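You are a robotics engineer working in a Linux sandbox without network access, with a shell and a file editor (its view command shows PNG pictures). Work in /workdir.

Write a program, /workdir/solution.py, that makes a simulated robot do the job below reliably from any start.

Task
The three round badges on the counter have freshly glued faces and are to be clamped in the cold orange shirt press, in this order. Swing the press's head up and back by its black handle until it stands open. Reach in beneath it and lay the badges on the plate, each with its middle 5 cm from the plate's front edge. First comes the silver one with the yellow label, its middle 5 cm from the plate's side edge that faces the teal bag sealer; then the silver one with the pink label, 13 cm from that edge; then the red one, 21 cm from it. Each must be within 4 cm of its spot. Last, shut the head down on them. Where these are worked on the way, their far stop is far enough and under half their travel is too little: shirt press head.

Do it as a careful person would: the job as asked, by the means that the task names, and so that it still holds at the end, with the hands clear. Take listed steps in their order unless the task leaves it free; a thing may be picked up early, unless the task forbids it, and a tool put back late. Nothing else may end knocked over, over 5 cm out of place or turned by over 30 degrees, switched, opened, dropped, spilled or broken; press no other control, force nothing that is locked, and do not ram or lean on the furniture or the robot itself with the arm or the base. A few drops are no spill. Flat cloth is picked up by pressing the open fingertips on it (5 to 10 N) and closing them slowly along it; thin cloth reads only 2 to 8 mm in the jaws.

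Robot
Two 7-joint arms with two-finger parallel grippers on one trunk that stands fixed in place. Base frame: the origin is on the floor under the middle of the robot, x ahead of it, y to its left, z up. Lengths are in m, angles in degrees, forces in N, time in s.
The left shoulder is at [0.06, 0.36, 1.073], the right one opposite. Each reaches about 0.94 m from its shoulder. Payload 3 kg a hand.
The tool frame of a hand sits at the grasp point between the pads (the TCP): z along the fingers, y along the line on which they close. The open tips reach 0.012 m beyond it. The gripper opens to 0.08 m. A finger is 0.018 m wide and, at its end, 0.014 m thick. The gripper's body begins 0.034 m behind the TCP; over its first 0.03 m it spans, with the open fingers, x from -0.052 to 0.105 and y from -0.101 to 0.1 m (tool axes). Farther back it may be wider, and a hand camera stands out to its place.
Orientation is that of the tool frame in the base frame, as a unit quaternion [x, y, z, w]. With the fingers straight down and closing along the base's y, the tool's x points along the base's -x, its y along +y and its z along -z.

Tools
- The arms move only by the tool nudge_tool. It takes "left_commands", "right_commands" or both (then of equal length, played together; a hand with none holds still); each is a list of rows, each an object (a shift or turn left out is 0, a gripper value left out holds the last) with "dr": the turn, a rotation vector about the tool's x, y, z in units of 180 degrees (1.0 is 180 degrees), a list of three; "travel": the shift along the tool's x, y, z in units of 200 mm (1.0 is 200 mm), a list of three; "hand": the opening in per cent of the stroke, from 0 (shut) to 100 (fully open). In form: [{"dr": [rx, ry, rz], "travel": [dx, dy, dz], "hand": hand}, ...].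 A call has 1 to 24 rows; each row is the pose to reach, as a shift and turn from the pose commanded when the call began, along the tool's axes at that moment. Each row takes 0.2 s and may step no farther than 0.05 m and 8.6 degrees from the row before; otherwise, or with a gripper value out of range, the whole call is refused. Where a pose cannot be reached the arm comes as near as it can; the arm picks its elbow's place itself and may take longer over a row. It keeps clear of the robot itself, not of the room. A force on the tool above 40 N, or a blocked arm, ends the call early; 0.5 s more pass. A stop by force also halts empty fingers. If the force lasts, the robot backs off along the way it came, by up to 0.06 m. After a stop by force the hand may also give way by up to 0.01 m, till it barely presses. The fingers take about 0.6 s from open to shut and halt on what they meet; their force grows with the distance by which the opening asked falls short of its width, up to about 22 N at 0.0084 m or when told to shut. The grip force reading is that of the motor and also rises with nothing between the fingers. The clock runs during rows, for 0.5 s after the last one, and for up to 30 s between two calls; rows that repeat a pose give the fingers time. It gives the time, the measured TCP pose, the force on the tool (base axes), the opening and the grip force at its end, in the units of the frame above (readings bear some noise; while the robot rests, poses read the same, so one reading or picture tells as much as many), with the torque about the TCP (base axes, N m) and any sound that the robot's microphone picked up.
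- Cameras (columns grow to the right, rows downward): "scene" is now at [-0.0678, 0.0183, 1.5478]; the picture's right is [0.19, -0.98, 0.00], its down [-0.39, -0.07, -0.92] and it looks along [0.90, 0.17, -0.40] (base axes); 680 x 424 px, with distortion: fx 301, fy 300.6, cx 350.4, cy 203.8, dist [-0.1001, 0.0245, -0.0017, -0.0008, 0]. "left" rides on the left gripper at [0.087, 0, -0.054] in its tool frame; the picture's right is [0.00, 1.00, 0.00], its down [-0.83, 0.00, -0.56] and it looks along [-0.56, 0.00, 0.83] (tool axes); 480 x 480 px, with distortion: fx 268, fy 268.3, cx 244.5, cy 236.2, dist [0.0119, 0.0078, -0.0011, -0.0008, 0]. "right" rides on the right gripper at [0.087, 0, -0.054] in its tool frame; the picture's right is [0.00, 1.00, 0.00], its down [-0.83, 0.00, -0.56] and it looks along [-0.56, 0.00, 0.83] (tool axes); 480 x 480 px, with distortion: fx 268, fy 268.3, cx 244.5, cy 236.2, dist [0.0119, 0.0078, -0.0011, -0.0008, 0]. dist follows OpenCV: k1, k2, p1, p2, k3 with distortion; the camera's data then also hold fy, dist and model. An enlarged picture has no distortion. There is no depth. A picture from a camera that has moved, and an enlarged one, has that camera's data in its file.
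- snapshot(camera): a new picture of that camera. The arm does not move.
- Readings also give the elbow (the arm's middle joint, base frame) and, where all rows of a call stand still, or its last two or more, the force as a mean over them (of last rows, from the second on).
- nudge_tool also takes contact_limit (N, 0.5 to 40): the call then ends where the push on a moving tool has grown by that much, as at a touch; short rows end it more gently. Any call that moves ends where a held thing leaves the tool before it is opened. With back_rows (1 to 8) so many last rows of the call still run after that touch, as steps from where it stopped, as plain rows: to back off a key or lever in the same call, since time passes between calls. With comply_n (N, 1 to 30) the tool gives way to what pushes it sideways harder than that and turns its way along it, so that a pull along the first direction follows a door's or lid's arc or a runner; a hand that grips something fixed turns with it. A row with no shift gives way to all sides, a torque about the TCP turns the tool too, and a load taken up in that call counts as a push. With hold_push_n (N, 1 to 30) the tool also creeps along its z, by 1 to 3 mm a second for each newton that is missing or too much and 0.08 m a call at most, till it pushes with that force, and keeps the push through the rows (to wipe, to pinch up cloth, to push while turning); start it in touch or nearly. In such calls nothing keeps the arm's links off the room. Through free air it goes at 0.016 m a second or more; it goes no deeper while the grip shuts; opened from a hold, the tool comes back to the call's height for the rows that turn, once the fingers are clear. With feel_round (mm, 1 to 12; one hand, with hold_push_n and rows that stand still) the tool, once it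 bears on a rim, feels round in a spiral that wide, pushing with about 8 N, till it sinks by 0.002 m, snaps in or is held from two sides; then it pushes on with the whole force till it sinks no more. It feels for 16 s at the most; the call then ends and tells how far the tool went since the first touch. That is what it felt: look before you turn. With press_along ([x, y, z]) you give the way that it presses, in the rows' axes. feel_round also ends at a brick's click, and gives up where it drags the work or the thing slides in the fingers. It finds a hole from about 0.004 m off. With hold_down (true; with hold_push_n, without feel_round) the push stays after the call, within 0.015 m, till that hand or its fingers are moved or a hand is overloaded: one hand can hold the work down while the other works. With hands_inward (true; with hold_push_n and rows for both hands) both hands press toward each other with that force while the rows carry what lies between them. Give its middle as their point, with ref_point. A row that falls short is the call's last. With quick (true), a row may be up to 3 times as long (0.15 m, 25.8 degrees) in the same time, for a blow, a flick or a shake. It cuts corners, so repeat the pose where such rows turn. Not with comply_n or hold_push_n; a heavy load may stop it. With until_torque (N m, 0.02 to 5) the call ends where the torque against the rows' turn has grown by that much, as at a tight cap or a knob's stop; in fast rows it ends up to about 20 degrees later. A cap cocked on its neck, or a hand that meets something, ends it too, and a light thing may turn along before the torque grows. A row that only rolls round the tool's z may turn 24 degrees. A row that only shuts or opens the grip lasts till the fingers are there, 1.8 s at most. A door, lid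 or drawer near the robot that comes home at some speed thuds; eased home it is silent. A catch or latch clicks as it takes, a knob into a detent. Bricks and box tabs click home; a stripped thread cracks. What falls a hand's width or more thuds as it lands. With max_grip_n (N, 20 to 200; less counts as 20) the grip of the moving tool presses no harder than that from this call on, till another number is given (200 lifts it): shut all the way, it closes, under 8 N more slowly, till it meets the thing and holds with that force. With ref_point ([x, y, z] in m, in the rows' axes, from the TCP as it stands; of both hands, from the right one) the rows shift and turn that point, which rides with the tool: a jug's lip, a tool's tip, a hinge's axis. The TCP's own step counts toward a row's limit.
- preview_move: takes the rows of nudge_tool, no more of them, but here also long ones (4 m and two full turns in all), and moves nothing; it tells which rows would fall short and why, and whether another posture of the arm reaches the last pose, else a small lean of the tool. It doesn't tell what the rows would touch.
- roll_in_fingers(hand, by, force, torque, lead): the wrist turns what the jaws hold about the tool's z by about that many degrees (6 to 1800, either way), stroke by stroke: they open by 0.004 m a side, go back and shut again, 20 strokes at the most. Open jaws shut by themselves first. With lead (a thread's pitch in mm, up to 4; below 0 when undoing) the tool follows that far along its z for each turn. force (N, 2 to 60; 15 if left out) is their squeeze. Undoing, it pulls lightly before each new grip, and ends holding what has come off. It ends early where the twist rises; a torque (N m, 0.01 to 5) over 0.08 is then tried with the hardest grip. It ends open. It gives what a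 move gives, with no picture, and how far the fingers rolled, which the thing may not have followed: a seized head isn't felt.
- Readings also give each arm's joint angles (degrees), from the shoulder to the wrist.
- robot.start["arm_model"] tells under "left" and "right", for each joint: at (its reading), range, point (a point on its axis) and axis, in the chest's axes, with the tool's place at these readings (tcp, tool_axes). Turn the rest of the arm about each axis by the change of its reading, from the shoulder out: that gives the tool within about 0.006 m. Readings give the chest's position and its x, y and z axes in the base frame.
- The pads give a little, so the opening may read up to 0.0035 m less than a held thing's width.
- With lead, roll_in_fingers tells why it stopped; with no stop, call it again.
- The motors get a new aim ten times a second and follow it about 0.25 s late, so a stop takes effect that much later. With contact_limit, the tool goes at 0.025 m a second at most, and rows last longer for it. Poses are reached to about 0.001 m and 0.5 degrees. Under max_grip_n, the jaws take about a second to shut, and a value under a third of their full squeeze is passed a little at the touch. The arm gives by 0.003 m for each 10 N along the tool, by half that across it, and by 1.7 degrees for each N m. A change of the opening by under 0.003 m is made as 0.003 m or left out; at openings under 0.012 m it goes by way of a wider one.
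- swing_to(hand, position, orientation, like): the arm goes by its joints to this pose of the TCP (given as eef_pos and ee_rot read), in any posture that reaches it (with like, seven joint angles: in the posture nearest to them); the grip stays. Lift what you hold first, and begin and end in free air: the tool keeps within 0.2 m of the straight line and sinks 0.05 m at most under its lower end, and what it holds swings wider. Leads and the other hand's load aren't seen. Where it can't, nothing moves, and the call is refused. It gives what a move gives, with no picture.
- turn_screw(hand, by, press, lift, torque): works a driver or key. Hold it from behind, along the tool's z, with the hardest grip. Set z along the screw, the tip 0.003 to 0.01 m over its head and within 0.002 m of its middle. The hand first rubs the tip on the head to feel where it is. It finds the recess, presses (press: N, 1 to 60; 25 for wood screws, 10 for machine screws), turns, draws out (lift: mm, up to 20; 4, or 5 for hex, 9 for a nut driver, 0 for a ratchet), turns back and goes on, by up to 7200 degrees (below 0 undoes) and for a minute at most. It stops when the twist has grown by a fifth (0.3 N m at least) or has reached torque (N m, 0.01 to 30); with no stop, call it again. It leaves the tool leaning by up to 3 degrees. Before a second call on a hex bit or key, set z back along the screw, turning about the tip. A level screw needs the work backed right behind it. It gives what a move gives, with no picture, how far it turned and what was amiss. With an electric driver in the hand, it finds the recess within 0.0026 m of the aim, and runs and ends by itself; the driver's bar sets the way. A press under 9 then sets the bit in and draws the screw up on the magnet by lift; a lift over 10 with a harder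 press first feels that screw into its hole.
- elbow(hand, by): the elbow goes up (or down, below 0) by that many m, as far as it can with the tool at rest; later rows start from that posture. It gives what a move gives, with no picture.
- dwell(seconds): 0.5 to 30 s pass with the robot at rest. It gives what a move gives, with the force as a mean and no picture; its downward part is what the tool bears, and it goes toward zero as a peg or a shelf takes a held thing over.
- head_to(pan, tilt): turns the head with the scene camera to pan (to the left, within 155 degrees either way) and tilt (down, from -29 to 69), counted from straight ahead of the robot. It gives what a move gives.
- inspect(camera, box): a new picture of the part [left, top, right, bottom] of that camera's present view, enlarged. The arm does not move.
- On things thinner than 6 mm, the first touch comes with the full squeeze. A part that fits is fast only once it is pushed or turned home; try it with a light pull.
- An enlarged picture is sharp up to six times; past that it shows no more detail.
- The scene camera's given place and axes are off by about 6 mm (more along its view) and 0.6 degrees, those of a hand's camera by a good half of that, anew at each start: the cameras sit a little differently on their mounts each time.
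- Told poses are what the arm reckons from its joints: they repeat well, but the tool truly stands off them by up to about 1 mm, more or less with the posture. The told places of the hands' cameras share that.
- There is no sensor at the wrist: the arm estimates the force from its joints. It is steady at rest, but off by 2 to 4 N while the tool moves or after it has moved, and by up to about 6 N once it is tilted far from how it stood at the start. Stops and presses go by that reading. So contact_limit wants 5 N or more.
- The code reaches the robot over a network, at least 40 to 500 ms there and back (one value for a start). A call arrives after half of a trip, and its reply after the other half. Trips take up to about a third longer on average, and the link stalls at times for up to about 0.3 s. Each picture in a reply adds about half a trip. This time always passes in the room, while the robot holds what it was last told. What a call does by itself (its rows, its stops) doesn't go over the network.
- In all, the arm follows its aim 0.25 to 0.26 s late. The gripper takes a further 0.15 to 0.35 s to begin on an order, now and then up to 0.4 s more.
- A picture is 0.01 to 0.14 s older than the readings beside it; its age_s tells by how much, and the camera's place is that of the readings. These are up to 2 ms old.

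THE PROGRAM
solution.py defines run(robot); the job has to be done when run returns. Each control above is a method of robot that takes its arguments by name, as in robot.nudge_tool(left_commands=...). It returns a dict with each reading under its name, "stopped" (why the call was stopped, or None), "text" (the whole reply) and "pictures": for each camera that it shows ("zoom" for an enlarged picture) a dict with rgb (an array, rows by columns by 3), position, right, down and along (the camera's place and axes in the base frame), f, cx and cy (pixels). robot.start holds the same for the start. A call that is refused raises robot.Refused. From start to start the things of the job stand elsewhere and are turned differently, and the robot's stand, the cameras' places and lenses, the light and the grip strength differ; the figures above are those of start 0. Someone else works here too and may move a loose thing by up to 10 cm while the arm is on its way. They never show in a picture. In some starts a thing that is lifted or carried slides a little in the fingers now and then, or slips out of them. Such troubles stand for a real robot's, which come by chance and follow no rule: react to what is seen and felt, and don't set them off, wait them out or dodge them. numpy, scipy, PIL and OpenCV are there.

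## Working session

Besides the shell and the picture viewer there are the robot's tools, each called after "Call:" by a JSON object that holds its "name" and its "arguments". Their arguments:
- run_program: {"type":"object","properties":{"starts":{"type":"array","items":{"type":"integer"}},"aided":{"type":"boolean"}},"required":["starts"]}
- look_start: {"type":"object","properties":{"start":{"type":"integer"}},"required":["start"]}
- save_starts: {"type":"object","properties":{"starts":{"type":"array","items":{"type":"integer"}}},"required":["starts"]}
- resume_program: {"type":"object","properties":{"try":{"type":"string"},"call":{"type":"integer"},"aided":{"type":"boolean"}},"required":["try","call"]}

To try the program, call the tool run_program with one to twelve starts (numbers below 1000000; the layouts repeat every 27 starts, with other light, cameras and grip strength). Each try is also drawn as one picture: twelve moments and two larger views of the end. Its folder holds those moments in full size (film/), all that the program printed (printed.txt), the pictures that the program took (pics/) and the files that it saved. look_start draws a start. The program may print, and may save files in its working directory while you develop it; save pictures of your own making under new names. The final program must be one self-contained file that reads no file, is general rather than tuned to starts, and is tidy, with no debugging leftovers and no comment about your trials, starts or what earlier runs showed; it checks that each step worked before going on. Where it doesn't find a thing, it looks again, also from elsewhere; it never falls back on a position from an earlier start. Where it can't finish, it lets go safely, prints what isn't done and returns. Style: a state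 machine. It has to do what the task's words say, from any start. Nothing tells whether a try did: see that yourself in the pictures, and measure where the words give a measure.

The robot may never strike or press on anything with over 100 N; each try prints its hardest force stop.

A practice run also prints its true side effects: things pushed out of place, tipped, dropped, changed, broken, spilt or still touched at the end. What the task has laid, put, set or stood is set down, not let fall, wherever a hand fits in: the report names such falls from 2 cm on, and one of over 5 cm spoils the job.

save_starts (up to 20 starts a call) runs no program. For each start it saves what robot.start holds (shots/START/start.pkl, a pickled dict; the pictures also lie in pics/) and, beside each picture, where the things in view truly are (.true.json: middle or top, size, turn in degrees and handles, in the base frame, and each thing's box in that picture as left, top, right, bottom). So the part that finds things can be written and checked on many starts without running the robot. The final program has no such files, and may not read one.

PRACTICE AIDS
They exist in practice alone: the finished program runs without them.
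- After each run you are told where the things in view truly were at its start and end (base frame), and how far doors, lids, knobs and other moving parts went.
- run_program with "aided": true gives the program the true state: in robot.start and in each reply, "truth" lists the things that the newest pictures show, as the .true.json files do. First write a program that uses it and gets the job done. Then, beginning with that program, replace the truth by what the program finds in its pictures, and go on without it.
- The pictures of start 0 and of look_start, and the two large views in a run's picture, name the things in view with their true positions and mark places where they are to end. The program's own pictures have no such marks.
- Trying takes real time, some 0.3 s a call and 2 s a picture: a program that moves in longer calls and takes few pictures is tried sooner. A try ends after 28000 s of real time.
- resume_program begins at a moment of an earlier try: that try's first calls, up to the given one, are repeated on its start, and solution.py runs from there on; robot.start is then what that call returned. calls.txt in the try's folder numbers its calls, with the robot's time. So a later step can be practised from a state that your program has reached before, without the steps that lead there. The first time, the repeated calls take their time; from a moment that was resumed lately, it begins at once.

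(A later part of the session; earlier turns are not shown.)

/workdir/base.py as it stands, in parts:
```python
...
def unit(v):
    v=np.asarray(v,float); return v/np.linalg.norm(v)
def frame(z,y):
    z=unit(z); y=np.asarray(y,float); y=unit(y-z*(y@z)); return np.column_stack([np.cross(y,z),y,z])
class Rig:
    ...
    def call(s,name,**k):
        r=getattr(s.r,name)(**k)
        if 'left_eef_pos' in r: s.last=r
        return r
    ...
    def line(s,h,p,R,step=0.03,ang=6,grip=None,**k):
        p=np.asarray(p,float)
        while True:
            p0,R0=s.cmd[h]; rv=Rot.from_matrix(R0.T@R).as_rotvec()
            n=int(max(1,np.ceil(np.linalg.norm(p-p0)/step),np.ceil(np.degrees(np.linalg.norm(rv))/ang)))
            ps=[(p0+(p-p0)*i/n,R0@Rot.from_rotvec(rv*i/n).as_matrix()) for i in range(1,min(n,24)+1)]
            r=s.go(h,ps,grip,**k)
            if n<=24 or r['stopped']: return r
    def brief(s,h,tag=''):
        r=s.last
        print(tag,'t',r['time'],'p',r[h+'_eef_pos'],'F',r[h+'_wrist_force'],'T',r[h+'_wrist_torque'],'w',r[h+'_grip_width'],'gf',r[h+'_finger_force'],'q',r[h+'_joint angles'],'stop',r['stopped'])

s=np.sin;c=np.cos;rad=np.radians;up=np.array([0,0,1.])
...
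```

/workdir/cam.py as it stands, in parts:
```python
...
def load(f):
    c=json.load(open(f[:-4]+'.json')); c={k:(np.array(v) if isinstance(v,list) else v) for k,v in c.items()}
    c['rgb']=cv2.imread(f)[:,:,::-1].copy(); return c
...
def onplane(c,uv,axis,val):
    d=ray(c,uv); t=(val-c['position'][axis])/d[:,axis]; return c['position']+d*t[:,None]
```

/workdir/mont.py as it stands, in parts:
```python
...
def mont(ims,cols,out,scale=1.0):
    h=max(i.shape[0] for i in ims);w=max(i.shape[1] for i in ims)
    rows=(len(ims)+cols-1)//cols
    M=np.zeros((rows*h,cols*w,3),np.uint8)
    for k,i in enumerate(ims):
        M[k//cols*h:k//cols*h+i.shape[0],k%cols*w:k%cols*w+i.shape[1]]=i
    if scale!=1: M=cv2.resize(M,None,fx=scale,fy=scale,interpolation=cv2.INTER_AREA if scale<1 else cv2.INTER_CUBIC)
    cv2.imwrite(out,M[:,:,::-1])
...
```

```bash
cd /workdir; ls; ls runs; cat base.py; cat kin.py; cat cam.py
```

```text
base.py
cam.py
kin.py
mont.py
ov.py
pics
runs
shots
solution.py
start0
summ.py
t1.py
v
003_start0
004_start0
005_start0
005_start1
005_start2
006_start0
006_start1
007_start0
007_start1
008_start12
008_start15
008_start2
009_start1
009_start15
009_start2
010_start12
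010_start15
011_start15
import numpy as np, cv2, pickle, json
from scipy.spatial.transform import Rotation as Rot
def unit(v):
    v=np.asarray(v,float); return v/np.linalg.norm(v)
def frame(z,y):
    z=unit(z); y=np.asarray(y,float); y=unit(y-z*(y@z)); return np.column_stack([np.cross(y,z),y,z])
class Rig:
    def __init__(s,robot):
        s.r=robot; s.last=robot.start; s.cmd={h:s.pose(h) for h in ('left','right')}
    def go(s,h,poses,grip=None,**k):
        r=s.call('nudge_tool',**{h+'_commands':s.rows(h,poses,grip)},**k)
        s.cmd[h]=s.pose(h) if r['stopped'] or 'comply_n' in k or 'hold_push_n' in k else poses[-1]
        return r
    def pose(s,h):
        return np.array(s.last[h+'_eef_pos']),Rot.from_quat(s.last[h+'_ee_rot']).as_matrix()
    def call(s,name,**k):
        r=getattr(s.r,name)(**k)
        if 'left_eef_pos' in r: s.last=r
        return r
    def rows(s,h,poses,grip=None):
        p0,R0=s.cmd[h]; out=[]
        for p,R in poses:
            d={'travel':(R0.T@(p-p0)/0.2).tolist(),'dr':(Rot.from_matrix(R0.T@R).as_rotvec()/np.pi).tolist()}
            if grip is not None: d['hand']=grip
            out.append(d)
        return out
    def line(s,h,p,R,step=0.03,ang=6,grip=None,**k):
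        p=np.asarray(p,float)
        while True:
            p0,R0=s.cmd[h]; rv=Rot.from_matrix(R0.T@R).as_rotvec()
            n=int(max(1,np.ceil(np.linalg.norm(p-p0)/step),np.ceil(np.degrees(np.linalg.norm(rv))/ang)))
            ps=[(p0+(p-p0)*i/n,R0@Rot.from_rotvec(rv*i/n).as_matrix()) for i in range(1,min(n,24)+1)]
            r=s.go(h,ps,grip,**k)
            if n<=24 or r['stopped']: return r
    def brief(s,h,tag=''):
        r=s.last
        print(tag,'t',r['time'],'p',r[h+'_eef_pos'],'F',r[h+'_wrist_force'],'T',r[h+'_wrist_torque'],'w',r[h+'_grip_width'],'gf',r[h+'_finger_force'],'q',r[h+'_joint angles'],'stop',r['stopped'])

s=np.sin;c=np.cos;rad=np.radians;up=np.array([0,0,1.])
np.set_printoptions(precision=4,suppress=True)
def ang(r):
    return ([t['now'] for t in r['truth'] if t['name']=='shirt press head']+[None])[0]
import re
class Press:
    def __init__(s,robot):
        hd=[t for t in robot.start['truth'] if t['name']=='shirt press head'][0]
        s.piv=np.array(hd['pivot']); s.v=unit(hd['axis']); s.u=np.cross(s.v,up)
    def P(k,th,a=-0.375,n=0.053):
        th=rad(th); return k.piv+k.u*(a*c(th)+n*s(th))+up*(-a*s(th)+n*c(th))
    def R(k,t): return frame(k.u*s(rad(t))-up*c(rad(t)),-k.u*c(rad(t))-up*s(rad(t)))
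    def H(k,t): return frame(k.u*s(rad(t))-up*c(rad(t)),-k.v)
    def hook(k,th,tr,back=0,gap=0.0,side=-0.035):
        Q=k.H(tr-th); return k.P(th)+k.v*side-Q[:,0]*(0.0195+gap)-Q[:,2]*back,Q
    def angle(k,p):
        d=p-k.piv; return np.degrees(np.arctan2(d[2],-d@k.u)-np.arctan2(0.053,0.375))
def rep(g,k,h,tag):
    r0=g.last
    r=g.call('snapshot',camera=h)
    F=np.array(r0[h+'_wrist_force']); a=ang(r); tan=unit(k.P(a+.01)-k.P(a)); ra=unit(k.P(a)-k.piv)
    m=re.search(r'row (\d+).*at (\d+) N',r0['stopped'] or '')
    p,Q=g.pose(h)
    print(f'{tag} ang {a} bar {np.round(1000*Q.T@(k.P(a)-p+k.v*((p-k.piv)@k.v)))} F {F@tan:.1f} {F@ra:.1f} {F@k.v:.1f}',r0[h+'_grip_width'],m.groups() if m else r0['stopped'],*[l for l in r0['text'].split('\n') if 'hear' in l or 'short' in l or 'back' in l])
    return a
from base import *
from scipy.optimize import least_squares
class Arm:
    def __init__(s,start,h):
        m=start['arm_model'][h]
        C=np.array(start['chest axes']).T; o=np.array(start['chest position'])
        s.at=np.radians(m['at']); s.lim=np.radians(m['range'])
        s.pt=np.array(m['point'])@C.T+o; s.ax=np.array(m['axis'])@C.T; s.ax/=np.linalg.norm(s.ax,axis=1)[:,None]
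        s.tcp=C@m['tcp']+o; s.R=C@np.array(m['tool_axes']).T
    def fk(s,q):
        R=np.eye(3); t=np.zeros(3); P=[];A=[]
        for i in range(7):
            P.append(R@s.pt[i]+t); A.append(R@s.ax[i])
            Ri=cv2.Rodrigues(s.ax[i]*(q[i]-s.at[i]))[0]
            t=t+R@(s.pt[i]-Ri@s.pt[i]); R=R@Ri
        return R@s.tcp+t,R@s.R,np.array(P),np.array(A)
    def ik(s,p,R,q0,it=80):
        q=np.array(q0,float)
        for _ in range(it):
            p1,R1,P,A=s.fk(q)
            e=np.r_[p-p1,0.3*cv2.Rodrigues(R@R1.T)[0][:,0]]
            if np.linalg.norm(e)<2e-4: break
            J=np.r_[np.cross(A,p1-P).T,0.3*A.T]
            for _2 in range(2):
                dq=J.T@np.linalg.solve(J@J.T+4e-4*np.eye(6),e)
                hit=(q+dq<s.lim[:,0])|(q+dq>s.lim[:,1])
                if not hit.any(): break
                J=J*~hit
            q=np.clip(q+dq*min(1,0.4/max(abs(dq).max(),1e-9)),*s.lim.T)
        return q,np.linalg.norm(e)
class Fake:
    def __init__(s,n):
        s.start=pickle.load(open(f'shots/{n}/start.pkl','rb'))
        s.start['truth']=sum([json.load(open(f'shots/{n}/pics/000_{c}.true.json'))['things'] for c in ('scene','left','right')],[])
import json,cv2,numpy as np
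def load(f):
    c=json.load(open(f[:-4]+'.json')); c={k:(np.array(v) if isinstance(v,list) else v) for k,v in c.items()}
    c['rgb']=cv2.imread(f)[:,:,::-1].copy(); return c
def KD(c):
    return np.array([[c['f'],0,c['cx']],[0,c.get('fy',c['f']),c['cy']],[0,0,1.]]),np.array(c.get('dist',np.zeros(5)),float)
def ax(c): return np.array([c['right'],c['down'],c['along']],float)
def proj(c,P):
    P=np.atleast_2d(np.asarray(P,float)); K,D=KD(c)
    q=(P-c['position'])@ax(c).T
    return cv2.projectPoints(q,np.zeros(3),np.zeros(3),K,D)[0][:,0]
def ray(c,uv):
    K,D=KD(c); u=cv2.undistortPoints(np.atleast_2d(np.asarray(uv,float))[:,None],K,D)[:,0]
    return np.c_[u,np.ones(len(u))]@ax(c)
def onplane(c,uv,axis,val):
    d=ray(c,uv); t=(val-c['position'][axis])/d[:,axis]; return c['position']+d*t[:,None]
```

```bash
cd /workdir; diff base.py solution.py; ls runs/011_start15 runs/011_start15/pics; cat runs/011_start15/printed.txt | head -120; cat mont.py ov.py summ.py
```

```text
63a64,80
> def run(robot):
>     g=Rig(robot); h='right'; k=Press(robot)
>     g.line(h,k.P(0)+up*0.2-k.u*0.1,k.R(10),grip=0)
>     g.line(h,k.P(0)+up*0.12-k.u*0.1,k.H(30))
>     g.line(h,[0.56,-0.17,1.1],k.H(75))
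>     R=frame([0.0,-1,0.0],[0,0,1]); R=Rot.from_rotvec([0,0,0]).as_matrix()@frame([0,-s(rad(56)),-c(rad(56))],[1,0,0])
>     g.line('left',[0.5,0.25,1.25],frame([0,0,-1],[0,1,0]))
>     g.line('left',[0.5,0.16,1.12],R); g.call('snapshot',camera='left')
>     g.line('left',[0.5,0.3,1.3],frame([0,0,-1],[0,1,0]))
>     for t,xs in ((90,(0.58,0.593,0.601)),(75,(0.58,0.59,0.6,0.61)),(60,(0.6,))):
>       for x in xs:
>         z=1.055 if x<0.605 else 1.04
>         g.line(h,[x-0.03,-0.15,z],k.H(t)); g.line(h,[x,-0.15,z if x<0.595 else 1.035],k.H(t),contact_limit=8)
>         r=g.line(h,[x,-0.15,0.99],k.H(t),step=0.004,contact_limit=6)
>         p,Q=g.pose(h); e=np.array([0.558,p[1],0.99])
>         print(t,x,'tcp',p,'edge in tool',Q.T@(e-p),'F',r[h+'_wrist_force'],'T',r[h+'_wrist_torque'],r[h+'_joint angles'],bool(r['stopped']))
>         g.line(h,p+up*0.01-k.u*0.02,k.H(t))
runs/011_start15:
calls.txt
film
film.png
pics
printed.txt
solution.py

runs/011_start15/pics:
000_left.json
000_left.png
000_right.json
000_right.png
000_scene.json
000_scene.png
008_left.json
008_left.png
90 0.58 tcp [ 0.5804 -0.1498  1.0037] edge in tool [-0.0137  0.     -0.0224] F [-2.3, 2.0, 3.0] T [-0.21, 0.72, -0.16] [16.0, 4.1, 14.6, 146.8, -146.0, 65.5, -16.8] True
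90 0.593 tcp [ 0.5925 -0.1502  1.007 ] edge in tool [-0.017   0.0001 -0.0345] F [-4.3, 0.7, 2.6] T [0.01, 0.51, -0.13] [15.5, 4.9, 14.1, 144.8, -146.8, 64.3, -17.1] True
90 0.601 tcp [ 0.5986 -0.1497  1.0112] edge in tool [-0.0212 -0.0001 -0.0406] F [-1.6, 2.3, 2.6] T [-0.21, 0.59, -0.46] [15.3, 5.1, 13.9, 143.8, -147.2, 63.6, -17.4] True
75 0.58 tcp [ 0.5808 -0.1497  1.005 ] edge in tool [-0.0204  0.0001 -0.0182] F [-1.3, 2.3, 1.6] T [-0.31, 0.39, -0.17] [14.5, 0.1, 12.5, 142.1, -140.1, 43.0, -23.9] True
75 0.59 tcp [ 0.5902 -0.1502  1.0051] edge in tool [-0.0229 -0.0001 -0.0272] F [-2.0, 1.1, 0.6] T [-0.23, 0.34, -0.09] [14.2, 1.3, 12.2, 140.6, -140.3, 42.6, -24.8] True
75 0.6 tcp [ 0.6    -0.1499  1.0049] edge in tool [-0.0252  0.0001 -0.0367] F [-2.4, 2.7, 1.4] T [-0.32, 0.3, -0.23] [13.9, 2.6, 11.9, 138.9, -140.9, 42.2, -24.3] True
75 0.61 tcp [ 0.6091 -0.1504  1.005 ] edge in tool [-0.0277  0.0001 -0.0455] F [-1.6, 2.9, 1.3] T [-0.38, 0.45, -0.34] [13.6, 3.8, 11.6, 137.3, -141.5, 41.8, -24.5] True
60 0.6 tcp [ 0.6005 -0.1497  1.0069] edge in tool [-0.036  -0.0001 -0.0283] F [-2.7, 1.9, 1.3] T [-0.33, 0.32, -0.12] [11.2, 2.4, 10.0, 133.3, -125.1, 23.1, -42.2] True
import pickle,sys,cv2,numpy as np
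def mont(ims,cols,out,scale=1.0):
    h=max(i.shape[0] for i in ims);w=max(i.shape[1] for i in ims)
    rows=(len(ims)+cols-1)//cols
    M=np.zeros((rows*h,cols*w,3),np.uint8)
    for k,i in enumerate(ims):
        M[k//cols*h:k//cols*h+i.shape[0],k%cols*w:k%cols*w+i.shape[1]]=i
    if scale!=1: M=cv2.resize(M,None,fx=scale,fy=scale,interpolation=cv2.INTER_AREA if scale<1 else cv2.INTER_CUBIC)
    cv2.imwrite(out,M[:,:,::-1])
if __name__=='__main__':
  for n,rg in enumerate([range(0,9),range(9,18),range(18,27)]):
    ims=[]
    for s in rg:
        d=pickle.load(open(f'shots/{s}/start.pkl','rb'))
        i=d['pictures']['scene']['rgb'].copy()
        cv2.putText(i,str(s),(5,25),0,0.9,(0,255,0),2)
        ims.append(i)
    mont(ims,3,f'v/sc{n}.png')
from cam import *
from mont import mont
def seg(c,im,a,b,s,col=(0,255,0)):
    P=np.linspace(a,b,30); ok=(P-c['position'])@c['along']>0.02
    if ok.sum()<2: return
    uv=(proj(c,P[ok])+0.5)*s-0.5
    uv=uv[(np.abs(uv)<3000).all(1)]
    cv2.polylines(im,[np.round(uv*16).astype(np.int32)],False,col,1,cv2.LINE_AA,4)
def rect(c,im,x0,x1,y0,y1,z,s,col=(0,255,0)):
    q=[(x0,y0,z),(x1,y0,z),(x1,y1,z),(x0,y1,z)]
    for i in range(4): seg(c,im,q[i],q[(i+1)%4],s,col)
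if __name__=='__main__':
  ims=[]
  for f in ['002_right','012_left']:
    c=load('runs/003_start0/pics/%s.png'%f); s=2
    im=cv2.resize(c['rgb'],None,fx=2,fy=2,interpolation=cv2.INTER_CUBIC)
    rect(c,im,.568,.928,-.375,.005,1.0,s)
    rect(c,im,.568,.928,-.375,.005,.955,s,(0,255,255))
    seg(c,im,(.618,-.265,1.053),(.618,-.105,1.053),s)
    seg(c,im,(.993,-.265,1.0),(.993,-.105,1.0),s)
    ims.append(im)
  mont(ims,2,'v/a.png')
import pickle,json,glob,numpy as np
for s in range(40):
    d=pickle.load(open(f'shots/{s}/start.pkl','rb'))
    th={}
    for c in ['scene','left','right']:
        for t in json.load(open(f'shots/{s}/pics/000_{c}.true.json'))['things']:
            th[(t['name'],tuple(t.get('centre',t.get('top',[]))))]=t
    print('==',s,'L',d['left_eef_pos'],d['left_ee_rot'],'R',d['right_eef_pos'],d['right_ee_rot'],'chest',d['chest position'],d['head pan, tilt'])
    o=''
    for t in th.values():
        if 'head' in t['name']: print('   head',t['centre'],'h',t['handles'],'piv',t['pivot'],'ax',t['axis'],t['shut_open'])
        elif 'platen' in t['name']: print('   plat',t['top'],t['size'],t['yaw'])
        else: o+=f"  {t['name'][:3]} {t.get('centre')} {t.get('size')}"
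    print(' ',o)
```

View /workdir/runs/011_start15/pics/008_left.png

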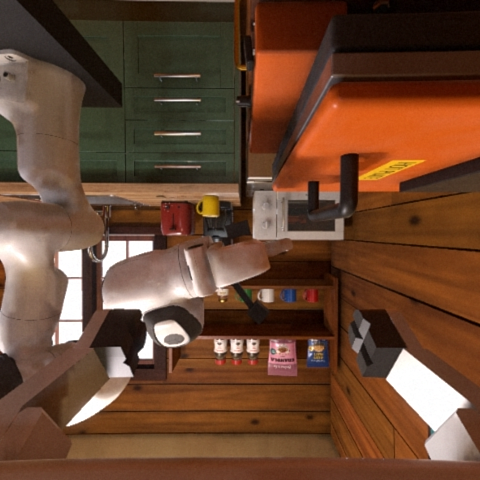

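View /workdir/runs/010_start15/film.png

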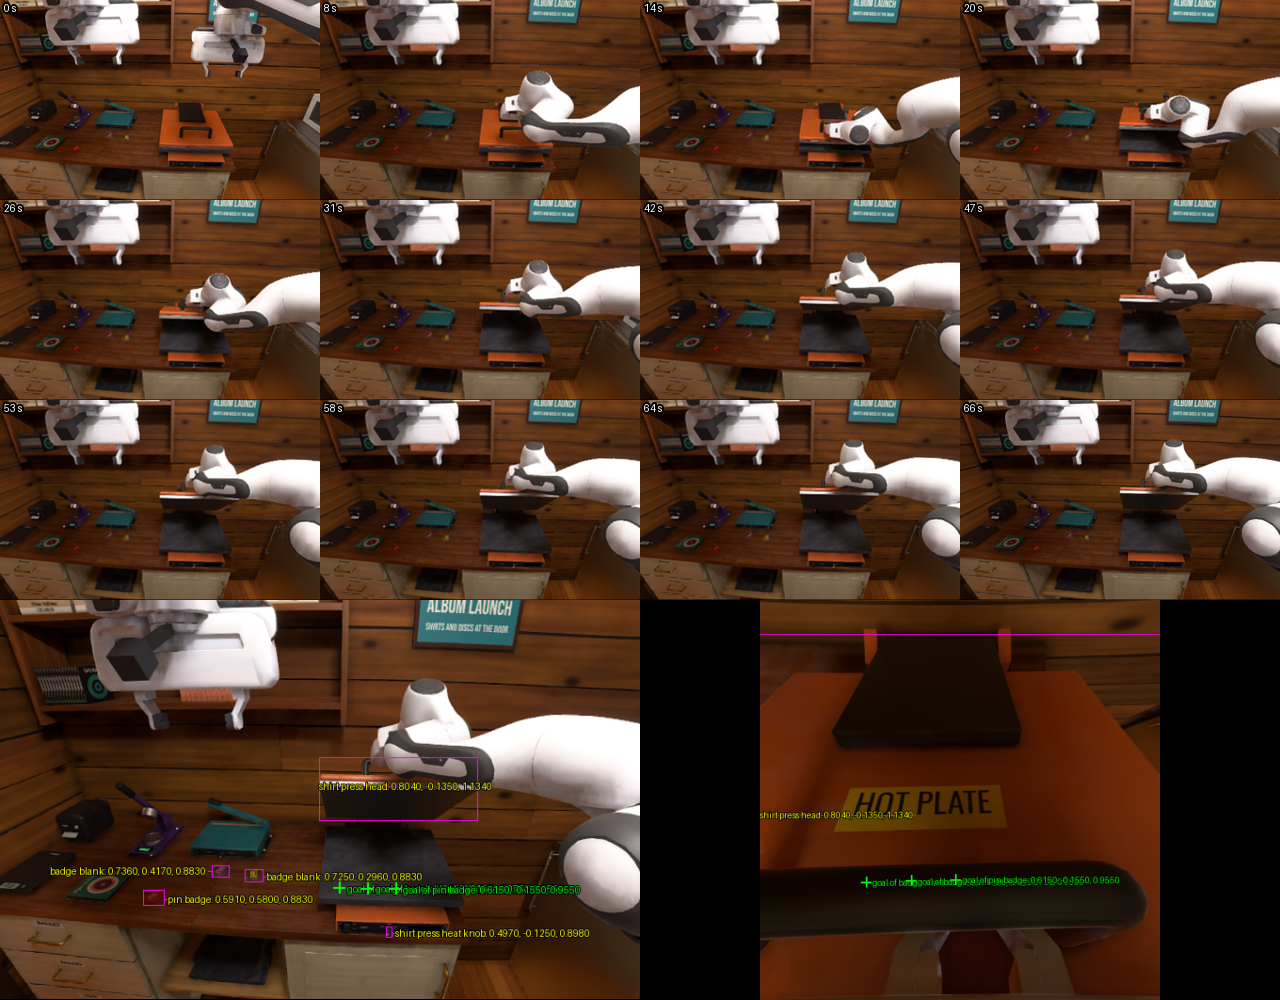

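```bash
cd /workdir; diff base.py runs/010_start15/solution.py; cat runs/010_start15/printed.txt | cut -c1-200 | head -90
```

```text
63a64,113
> def run(robot):
>     g=Rig(robot); h='right'; k=Press(robot)
>     near=(k.piv-[0.06,-0.36,0])@k.u<0.8
>     if near:
>         tt=lambda th: np.interp(th,[0,20,55],[22,30,12])
>         def pose(x,y=0.041,z=-0.0165):
>             Q=k.R(tt(x)); return k.P(x)-Q[:,1]*y-Q[:,2]*z,Q
>         off=np.array([0,0.041,-0.0165])
>         g.line(h,k.P(0)+up*0.2+k.u*0.03,k.R(5))
>         g.line(h,*pose(0,0.02,0.05));g.brief(h)
>         g.line(h,*pose(0,0.02,-0.0205),step=0.015);g.brief(h); rep(g,k,h,'in')
>         g.line(h,*pose(0,0.055,-0.0205),step=0.003,contact_limit=6); rep(g,k,h,'lat')
>         g.line(h,*pose(0,0.04,-0.0205),step=0.01)
>         g.call('snapshot',camera='scene')
>         speed=lambda a: np.interp(a,[0,30],[1.5,2.5])
>     else:
>         tr=lambda th: np.interp(th,[0,25,55],[66,70,92])
>         def pose(x,back=-0.003,gap=0): return k.hook(x,tr(x),back,gap)
>         off=np.array([0.0195,0,-0.003])
>         g.line(h,k.P(0)+up*0.2-k.u*0.1,k.R(10),grip=0)
>         g.line(h,k.P(0)+up*0.12-k.u*0.1,k.H(30))
>         g.line(h,*pose(0,0.07,0.005))
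>         g.line(h,*pose(0,-0.003,0.005),step=0.015)
>         speed=lambda a: 3
>     def cur():
>         p,Q=g.pose(h); return k.angle(p+Q@off)
>     for i in range(45):
>         a=cur()
>         if a<40: xs=np.arange(a+speed(a),50,speed(a))[:24]
>         elif a<48: xs=np.arange(a+1,53,1)[:24]
>         else: xs=np.arange(a+0.4,58,0.4)[:24]
>         g.go(h,[pose(x) for x in xs]); b=rep(g,k,h,f'{a:.1f}>{cur():.1f}')
>         if cur()>54.3 : break
>         if b<cur()-5: break
>     g.brief(h); g.call('snapshot',camera='scene')
>     a=cur()
>     if near:
>         g.line(h,*pose(a-0.5,0.02,-0.02),step=0.01);g.line(h,*pose(a-0.5,0.02,0.06)); rep(g,k,h,'out')
>         tt=lambda th: np.interp(th,[0,55],[5,5])
>         g.line(h,*pose(a,0,0.06)); g.line(h,*pose(a,0,0),step=0.015); g.line(h,*pose(a,0,0),grip=0); rep(g,k,h,'grip')
>         over=lambda x: pose(x,0,0)
>     else:
>         g.line(h,*pose(a,-0.003,0.003),step=0.01);g.line(h,*pose(a,0.08,0.003)); rep(g,k,h,'out')
>         def over(x,back=-0.003,gap=0):
>             Q=k.H(np.interp(x,[0,55],[62,100])-x); return k.P(x)-k.v*0.035+Q[:,0]*(0.0195+gap)-Q[:,2]*back,Q
>         g.line(h,*over(a,0.08,0.007));g.line(h,*over(a,-0.003,0.007),step=0.015); rep(g,k,h,'over'); g.brief(h)
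>     for b in (45,35,25,15,5):
>         g.go(h,[over(x) for x in np.linspace(a,b,7)[1:]]); a=b; rep(g,k,h,f'down {b}')
>     g.go(h,[over(x) for x in np.linspace(5,-2,20)[1:]],contact_limit=12); rep(g,k,h,'home'); g.brief(h)
>     g.line(h,*g.pose(h),grip=100 if near else 0); p,Q=g.cmd[h]; g.line(h,p+up*0.06,Q); rep(g,k,h,'clear')
-0.7>0.9 ang 3.0 bar [33.  0. -6.] F -0.6 1.4 1.1 0.0101 ('3', '43')
0.9>3.7 ang 5.4 bar [30.  0. -5.] F -0.9 1.9 0.5 0.0 ('4', '43')
3.7>6.2 ang 8.1 bar [32.  0. -6.] F 0.7 1.5 1.6 0.0 ('3', '45')
6.2>8.5 ang 10.8 bar [34.  0. -8.] F -1.4 1.9 1.6 0.0 ('3', '45')
8.5>11.3 ang 13.7 bar [35.  0. -8.] F 0.6 1.3 1.5 0.0 ('3', '46')
11.3>14.1 ang 16.5 bar [34.  0. -8.] F -0.2 1.1 1.3 0.0 ('3', '48')
14.1>16.9 ang 18.2 bar [27. -0. -9.] F 0.1 0.7 0.1 0.0 ('3', '47')
16.9>18.6 ang 21.0 bar [35.  0. -8.] F -0.4 0.3 0.8 0.0 ('3', '46')
18.6>21.1 ang 22.3 bar [26. -0. -8.] F 0.6 1.8 0.6 0.0 ('3', '46')
21.1>22.6 ang 24.1 bar [28.  0. -8.] F -0.8 0.5 -0.1 0.0 ('3', '44')
22.6>24.4 ang 25.9 bar [28.  0. -8.] F -0.4 1.0 2.0 0.0 ('3', '45')
24.4>26.2 ang 27.8 bar [29.  0. -8.] F 0.4 2.9 2.9 0.0 ('3', '45')
26.2>28.2 ang 29.2 bar [25. -0. -7.] F -0.5 1.4 1.8 0.0 ('3', '44')
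28.2>29.6 ang 30.0 bar [21. -0. -8.] F -0.8 0.7 2.1 0.0 ('3', '44')
29.6>30.3 ang 30.6 bar [20.  0. -8.] F -0.6 0.4 1.0 0.0 ('3', '42')
30.3>31.3 ang 31.5 bar [20. -0. -8.] F -1.6 0.4 1.6 0.0 ('3', '42')
31.3>31.9 ang 32.1 bar [20.  0. -8.] F -1.1 0.8 1.1 0.0 ('3', '42')
31.9>32.3 ang 32.6 bar [ 21.   0. -10.] F 0.1 0.1 2.2 0.0 ('3', '42')
32.3>32.7 ang 33.0 bar [ 20.   0. -11.] F -2.6 2.0 1.7 0.0002 ('3', '42')
32.7>33.0 ang 33.4 bar [ 21.   0. -12.] F 1.1 -0.1 1.2 0.0002 ('3', '46')
33.0>33.1 ang 33.5 bar [ 20.   0. -13.] F -3.1 1.8 -0.3 0.0002 ('3', '45')
33.1>33.5 ang 34.0 bar [ 21.   0. -14.] F 1.5 3.4 1.4 0.0 ('3', '45')
33.5>33.7 ang 34.2 bar [ 21.   0. -14.] F -0.7 1.7 0.7 0.0002 ('3', '47')
33.7>34.1 ang 34.7 bar [ 21.   0. -15.] F 2.1 1.4 0.4 0.0 ('3', '44')
34.1>34.4 ang 34.9 bar [ 21.   0. -15.] F 0.5 0.8 2.1 0.0 ('3', '46')
34.4>34.6 ang 35.2 bar [ 21.   0. -16.] F 2.3 0.1 1.1 0.0 ('3', '45')
34.6>35.2 ang 35.8 bar [ 21.   0. -16.] F 3.1 0.8 0.3 0.0 ('3', '45')
35.2>35.8 ang 36.4 bar [ 21.   0. -15.] F 3.4 2.9 1.4 0.0 ('3', '44')
35.8>36.3 ang 36.9 bar [ 21.   0. -14.] F 3.5 0.8 1.0 0.0 ('3', '46')
36.3>36.8 ang 37.4 bar [ 21.   0. -14.] F 3.0 3.1 1.4 0.0 ('3', '45')
36.8>37.5 ang 38.1 bar [ 21.   0. -13.] F 2.3 3.8 1.8 0.0 ('3', '46')
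37.5>38.0 ang 38.6 bar [ 22.   0. -13.] F 3.5 4.1 1.0 0.0 ('3', '46')
38.0>38.4 ang 38.9 bar [ 21.   0. -12.] F 3.6 3.5 -0.8 0.0 ('3', '46')
38.4>38.7 ang 39.2 bar [ 21.   0. -12.] F 4.9 3.2 0.7 0.0 ('3', '46')
38.7>39.4 ang 39.8 bar [ 21.   0. -11.] F 4.1 2.9 0.6 0.0 ('3', '46')
39.4>40.0 ang 40.4 bar [ 21.   0. -11.] F 4.7 1.8 -0.2 0.0 ('3', '46')
40.0>39.2 ang 39.6 bar [ 21.   0. -12.] F 2.7 2.8 1.2 0.0 ('4', '45')
39.2>39.7 ang 40.2 bar [ 21.   0. -13.] F 3.9 0.6 1.3 0.0 ('3', '44')
39.7>40.1 ang 40.7 bar [ 22.   0. -13.] F 6.4 1.8 0.8 0.0 ('3', '46')
Traceback (most recent call last):
  File "solution.py", line 95, in run
    g.go(h,[pose(x) for x in xs]); b=rep(g,k,h,f'{a:.1f}>{cur():.1f}')
    ~~~~^^^^^^^^^^^^^^^^^^^^^^^^^
  File "solution.py", line 11, in go
    r=s.call('nudge_tool',**{h+'_commands':s.rows(h,poses,grip)},**k)
  File "solution.py", line 17, in call
    r=getattr(s.r,name)(**k)
Refused: row 1 steps farther than a row can; nothing moved
```

```bash
cd /workdir; python3 -c "
import cv2
im=cv2.imread('runs/011_start15/pics/008_left.png')
im=im[190:370,90:390][::-1,::-1]
im=cv2.resize(im,None,fx=4,fy=4,interpolation=cv2.INTER_CUBIC)
cv2.imwrite('v/a.png',im)
"; cat runs/011_start15/pics/008_left.json; cat runs/011_start15/calls.txt | head -12; ls runs/010_start15/film runs/010_start15/pics | head -80
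```

```text
{"position": [0.5003, 0.2525, 1.0782], "right": [1.0, -0.0006, 0.0003], "down": [-0.0003, 0.008, 1.0], "along": [-0.0005, -1.0, 0.008], "f": 268.0, "cx": 244.5, "cy": 236.2, "fy": 268.3, "dist": [0.0119, 0.0078, -0.0011, -0.0008, 0], "model": "radial", "age_s": 0.034}1 3.8 s nudge_tool
2 7.7 s nudge_tool
3 10.1 s nudge_tool
4 12.9 s nudge_tool
5 17.1 s nudge_tool
6 17.3 s snapshot
7 21.6 s nudge_tool
8 22.9 s nudge_tool
9 24.8 s nudge_tool
10 28.5 s nudge_tool
11 29.4 s nudge_tool
12 30.4 s nudge_tool
runs/010_start15/film:
00_0s.png
01_8s.png
02_14s.png
03_20s.png
04_26s.png
05_31s.png
06_42s.png
07_47s.png
08_53s.png
09_58s.png
10_64s.png
11_66s.png

runs/010_start15/pics:
000_left.json
000_left.png
000_right.json
000_right.png
000_scene.json
000_scene.png
007_right.json
007_right.png
010_right.json
010_right.png
012_right.json
012_right.png
014_right.json
014_right.png
016_right.json
016_right.png
019_right.json
019_right.png
021_right.json
021_right.png
023_right.json
023_right.png
025_right.json
025_right.png
028_right.json
028_right.png
030_right.json
030_right.png
032_right.json
032_right.png
034_right.json
034_right.png
037_right.json
037_right.png
039_right.json
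039_right.png
041_right.json
041_right.png
043_right.json
043_right.png
046_right.json
046_right.png
048_right.json
048_right.png
050_right.json
050_right.png
052_right.json
052_right.png
055_right.json
055_right.png
057_right.json
057_right.png
059_right.json
059_right.png
061_right.json
061_right.png
064_right.json
064_right.png
066_right.json
066_right.png
068_right.json
068_right.png
070_right.json
070_right.png
073_right.json
```

View /workdir/v/a.png

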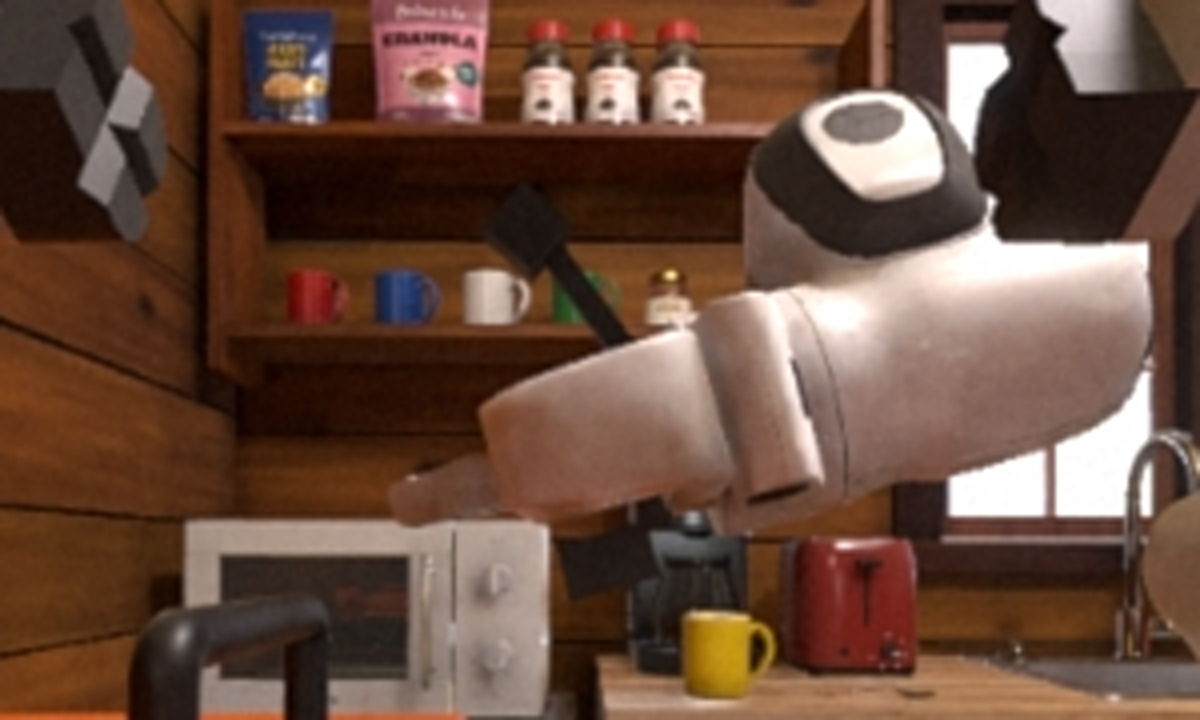

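```bash
cd /workdir; cat > t1.py <<'E'
from cam import *
from base import *
cm=load('runs/011_start15/pics/008_left.png')
p=np.array([0.56,-0.17,1.1]); t=75
Q=frame(np.array([s(rad(t)),0,-c(rad(t))]),[0,-1,0])
for name,X,Y in [('box',560,540),('box',650,530),('box',660,580),('box',570,600),('tip',390,490),('tip',400,525),('cam',485,230),('cam',525,185),('cam',565,225),('cam',535,275)]:
    uv=(389-(X-1.5)/4,369-(Y-1.5)/4)
    for y in (-0.17,-0.15):
        P=onplane(cm,uv,1,y)[0]; print(name,y,np.round(1000*Q.T@(P-p)),end='  ')
    print()
E
python3 t1.py
cat base.py > solution.py; cat >> solution.py <<'E'
def run(robot):
    g=Rig(robot)
    down=frame([0,0,-1],[0,1,0])
    def look(p,along,dn):
        along=unit(along); dn=unit(np.array(dn)-along*(along@np.array(dn)))
        C=np.column_stack([np.cross(dn,along),dn,along])
        T=np.column_stack([[0,1,0],unit([-0.83,0,-0.56]),unit([-0.56,0,0.83])])
        R=C@T.T
        return np.array(p)-R@[0.087,0,-0.054],R
    g.line('left',[0.45,0.3,1.35],down)
    g.line('right',[0.48,-0.12,1.3],down,grip=100)
    for y in (0.2,):
        g.line('left',*look([0.48,0.17,1.35],[0,-1,0],[0,0,1])); g.brief('left')
    for yaw in (0,45,90,-45,-90):
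        R=Rot.from_rotvec([0,0,rad(yaw)]).as_matrix()@down
        g.line('right',[0.48,-0.12,1.3],R); g.brief('right',str(yaw))
        g.call('inspect',camera='left',box=[110,110,370,370])
    g.line('right',[0.48,-0.12,1.3],down,grip=0)
    g.call('inspect',camera='left',box=[110,110,370,370])
E
```

```text
box -0.17 [-34.  -0. -45.]  box -0.15 [-34. -20. -45.]  
box -0.17 [-39.  -0. -80.]  box -0.15 [-39. -20. -79.]  
box -0.17 [-59.  -0. -79.]  box -0.15 [-58. -20. -78.]  
box -0.17 [-58.  -0. -43.]  box -0.15 [-57. -20. -43.]  
tip -0.17 [ 2. -0. 15.]  tip -0.15 [  0. -20.  12.]  
tip -0.17 [-12.  -0.  14.]  tip -0.15 [-13. -20.  11.]  
cam -0.17 [ 92.  -0. -48.]  cam -0.15 [ 86. -20. -48.]  
cam -0.17 [105.  -0. -68.]  cam -0.15 [ 98. -20. -67.]  
cam -0.17 [ 85.  -0. -79.]  cam -0.15 [ 80. -20. -78.]  
cam -0.17 [ 69.  -0. -62.]  cam -0.15 [ 64. -20. -62.]  
```

Call:
{"name": "run_program", "arguments": {"starts": [15], "aided": true}}

```text
start 15: the program ran to its end; ended at 27 s after 15 calls; force stops 0; side effects: none; picture: runs/012_start15/film.png
truly, at the start (base frame, m): shirt press head middle [0.762, -0.135, 0.979], turned to -0.0 degrees (shut 0.0, open 55.0); badge blank middle [0.725, 0.296, 0.883], turned -165.0 degrees; shirt press platen top [0.748, -0.135, 0.955], turned -90.0 degrees; badge blank middle [0.736, 0.417, 0.883], turned 164.0 degrees; pin badge middle [0.591, 0.58, 0.883], turned -27.0 degrees
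truly, at the end (base frame, m): shirt press head middle [0.762, -0.135, 0.979], turned to -0.0 degrees (shut 0.0, open 55.0); badge blank middle [0.725, 0.296, 0.883], turned -165.0 degrees; badge blank middle [0.736, 0.417, 0.883], turned 164.0 degrees; pin badge middle [0.591, 0.58, 0.883], turned -27.0 degrees; shirt press heat knob middle [0.497, -0.125, 0.898], turned to 0.0 degrees (shut 0.0, open 120.0); shirt press power switch middle [0.503, -0.015, 0.906], turned to -7.0 degrees (shut -7.0, open 7.0)
truly, parts that move: shirt press head turns from 0 (shut) to 55 (open) degrees: -0 at the start, -0 to -0 on the way, -0 at the end; shirt press heat knob turns from 0 (shut) to 120 (open) degrees: 0 at the start, 0 to 0 on the way, 0 at the end; shirt press power switch turns from -7 (shut) to 7 (open) degrees: -7 at the start, -7 to -7 on the way, -7 at the end
 t 8.5 p [0.4796, 0.0768, 1.3921] F [1.4, 1.5, 1.7] T [0.02, -0.07, -0.27] w 0.0799 gf 0.0 q [56.1, -24.7, -28.6, 110.1, 40.1, 67.0, -71.1] stop None
0 t 9.4 p [0.4799, -0.1196, 1.3004] F [1.3, 0.0, -0.6] T [-0.13, 0.32, -0.03] w 0.0799 gf 0.1 q [18.9, -11.6, 9.3, 97.5, 1.9, 93.9, 28.2] stop None
45 t 11.9 p [0.4797, -0.1197, 1.3005] F [0.2, 0.1, 0.0] T [-0.09, -0.04, 0.23] w 0.0799 gf 0.1 q [22.4, -11.5, 6.3, 97.5, 1.3, 94.0, -16.5] stop None
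90 t 14.4 p [0.4795, -0.1195, 1.3006] F [-0.4, 1.2, -0.2] T [-0.24, 0.23, 0.07] w 0.0799 gf 0.2 q [25.7, -11.3, 3.5, 97.4, 0.8, 94.1, -60.9] stop None
-45 t 19.9 p [0.4796, -0.1198, 1.3007] F [0.3, 0.2, 0.0] T [-0.07, 0.23, -0.07] w 0.0799 gf 0.0 q [13.8, -11.9, 13.7, 97.6, 2.6, 93.9, 72.7] stop None
-90 t 22.4 p [0.4798, -0.1198, 1.3007] F [-0.4, 1.7, 0.3] T [-0.29, 0.05, 0.17] w 0.0799 gf 0.1 q [9.7, -12.2, 17.2, 97.6, 3.5, 93.9, 116.9] stop None
```

```bash
cd /workdir; ls runs/012_start15/pics; python3 -c "
import glob,cv2
from mont import mont
fs=sorted(glob.glob('runs/012_start15/pics/*zoom*.png'))
ims=[cv2.imread(f)[::-1,::-1,::-1] for f in fs]
print([i.shape for i in ims])
mont(ims,3,'v/a.png',0.7)
"; cat runs/012_start15/pics/*zoom.json | head -c 600
```

```text
000_left.json
000_left.png
000_right.json
000_right.png
000_scene.json
000_scene.png
006_zoom.json
006_zoom.png
008_zoom.json
008_zoom.png
011_zoom.json
011_zoom.png
014_zoom.json
014_zoom.png
016_zoom.json
016_zoom.png
019_zoom.json
019_zoom.png
[(480, 480, 3), (480, 480, 3), (480, 480, 3), (480, 480, 3), (480, 480, 3), (480, 480, 3)]
{"position": [0.4795, 0.1702, 1.3504], "right": [1.0, 0.0017, 0.0039], "down": [-0.0039, 0.0053, 1.0], "along": [0.0017, -1.0, 0.0053], "f": 496.3, "cx": 247.9, "cy": 232.5, "age_s": 0.04}{"position": [0.4795, 0.1702, 1.3504], "right": [1.0, 0.0017, 0.0039], "down": [-0.0039, 0.0053, 1.0], "along": [0.0016, -1.0, 0.0053], "f": 496.3, "cx": 247.9, "cy": 232.5, "age_s": 0.034}{"position": [0.4795, 0.1702, 1.3504], "right": [1.0, 0.0017, 0.0039], "down": [-0.0039, 0.0053, 1.0], "along": [0.0016, -1.0, 0.0053], "f": 496.3, "cx": 247.9, "cy": 232.5, "age_s": 0.051}{"position": [0.4795, 0.1702, 1.35
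```

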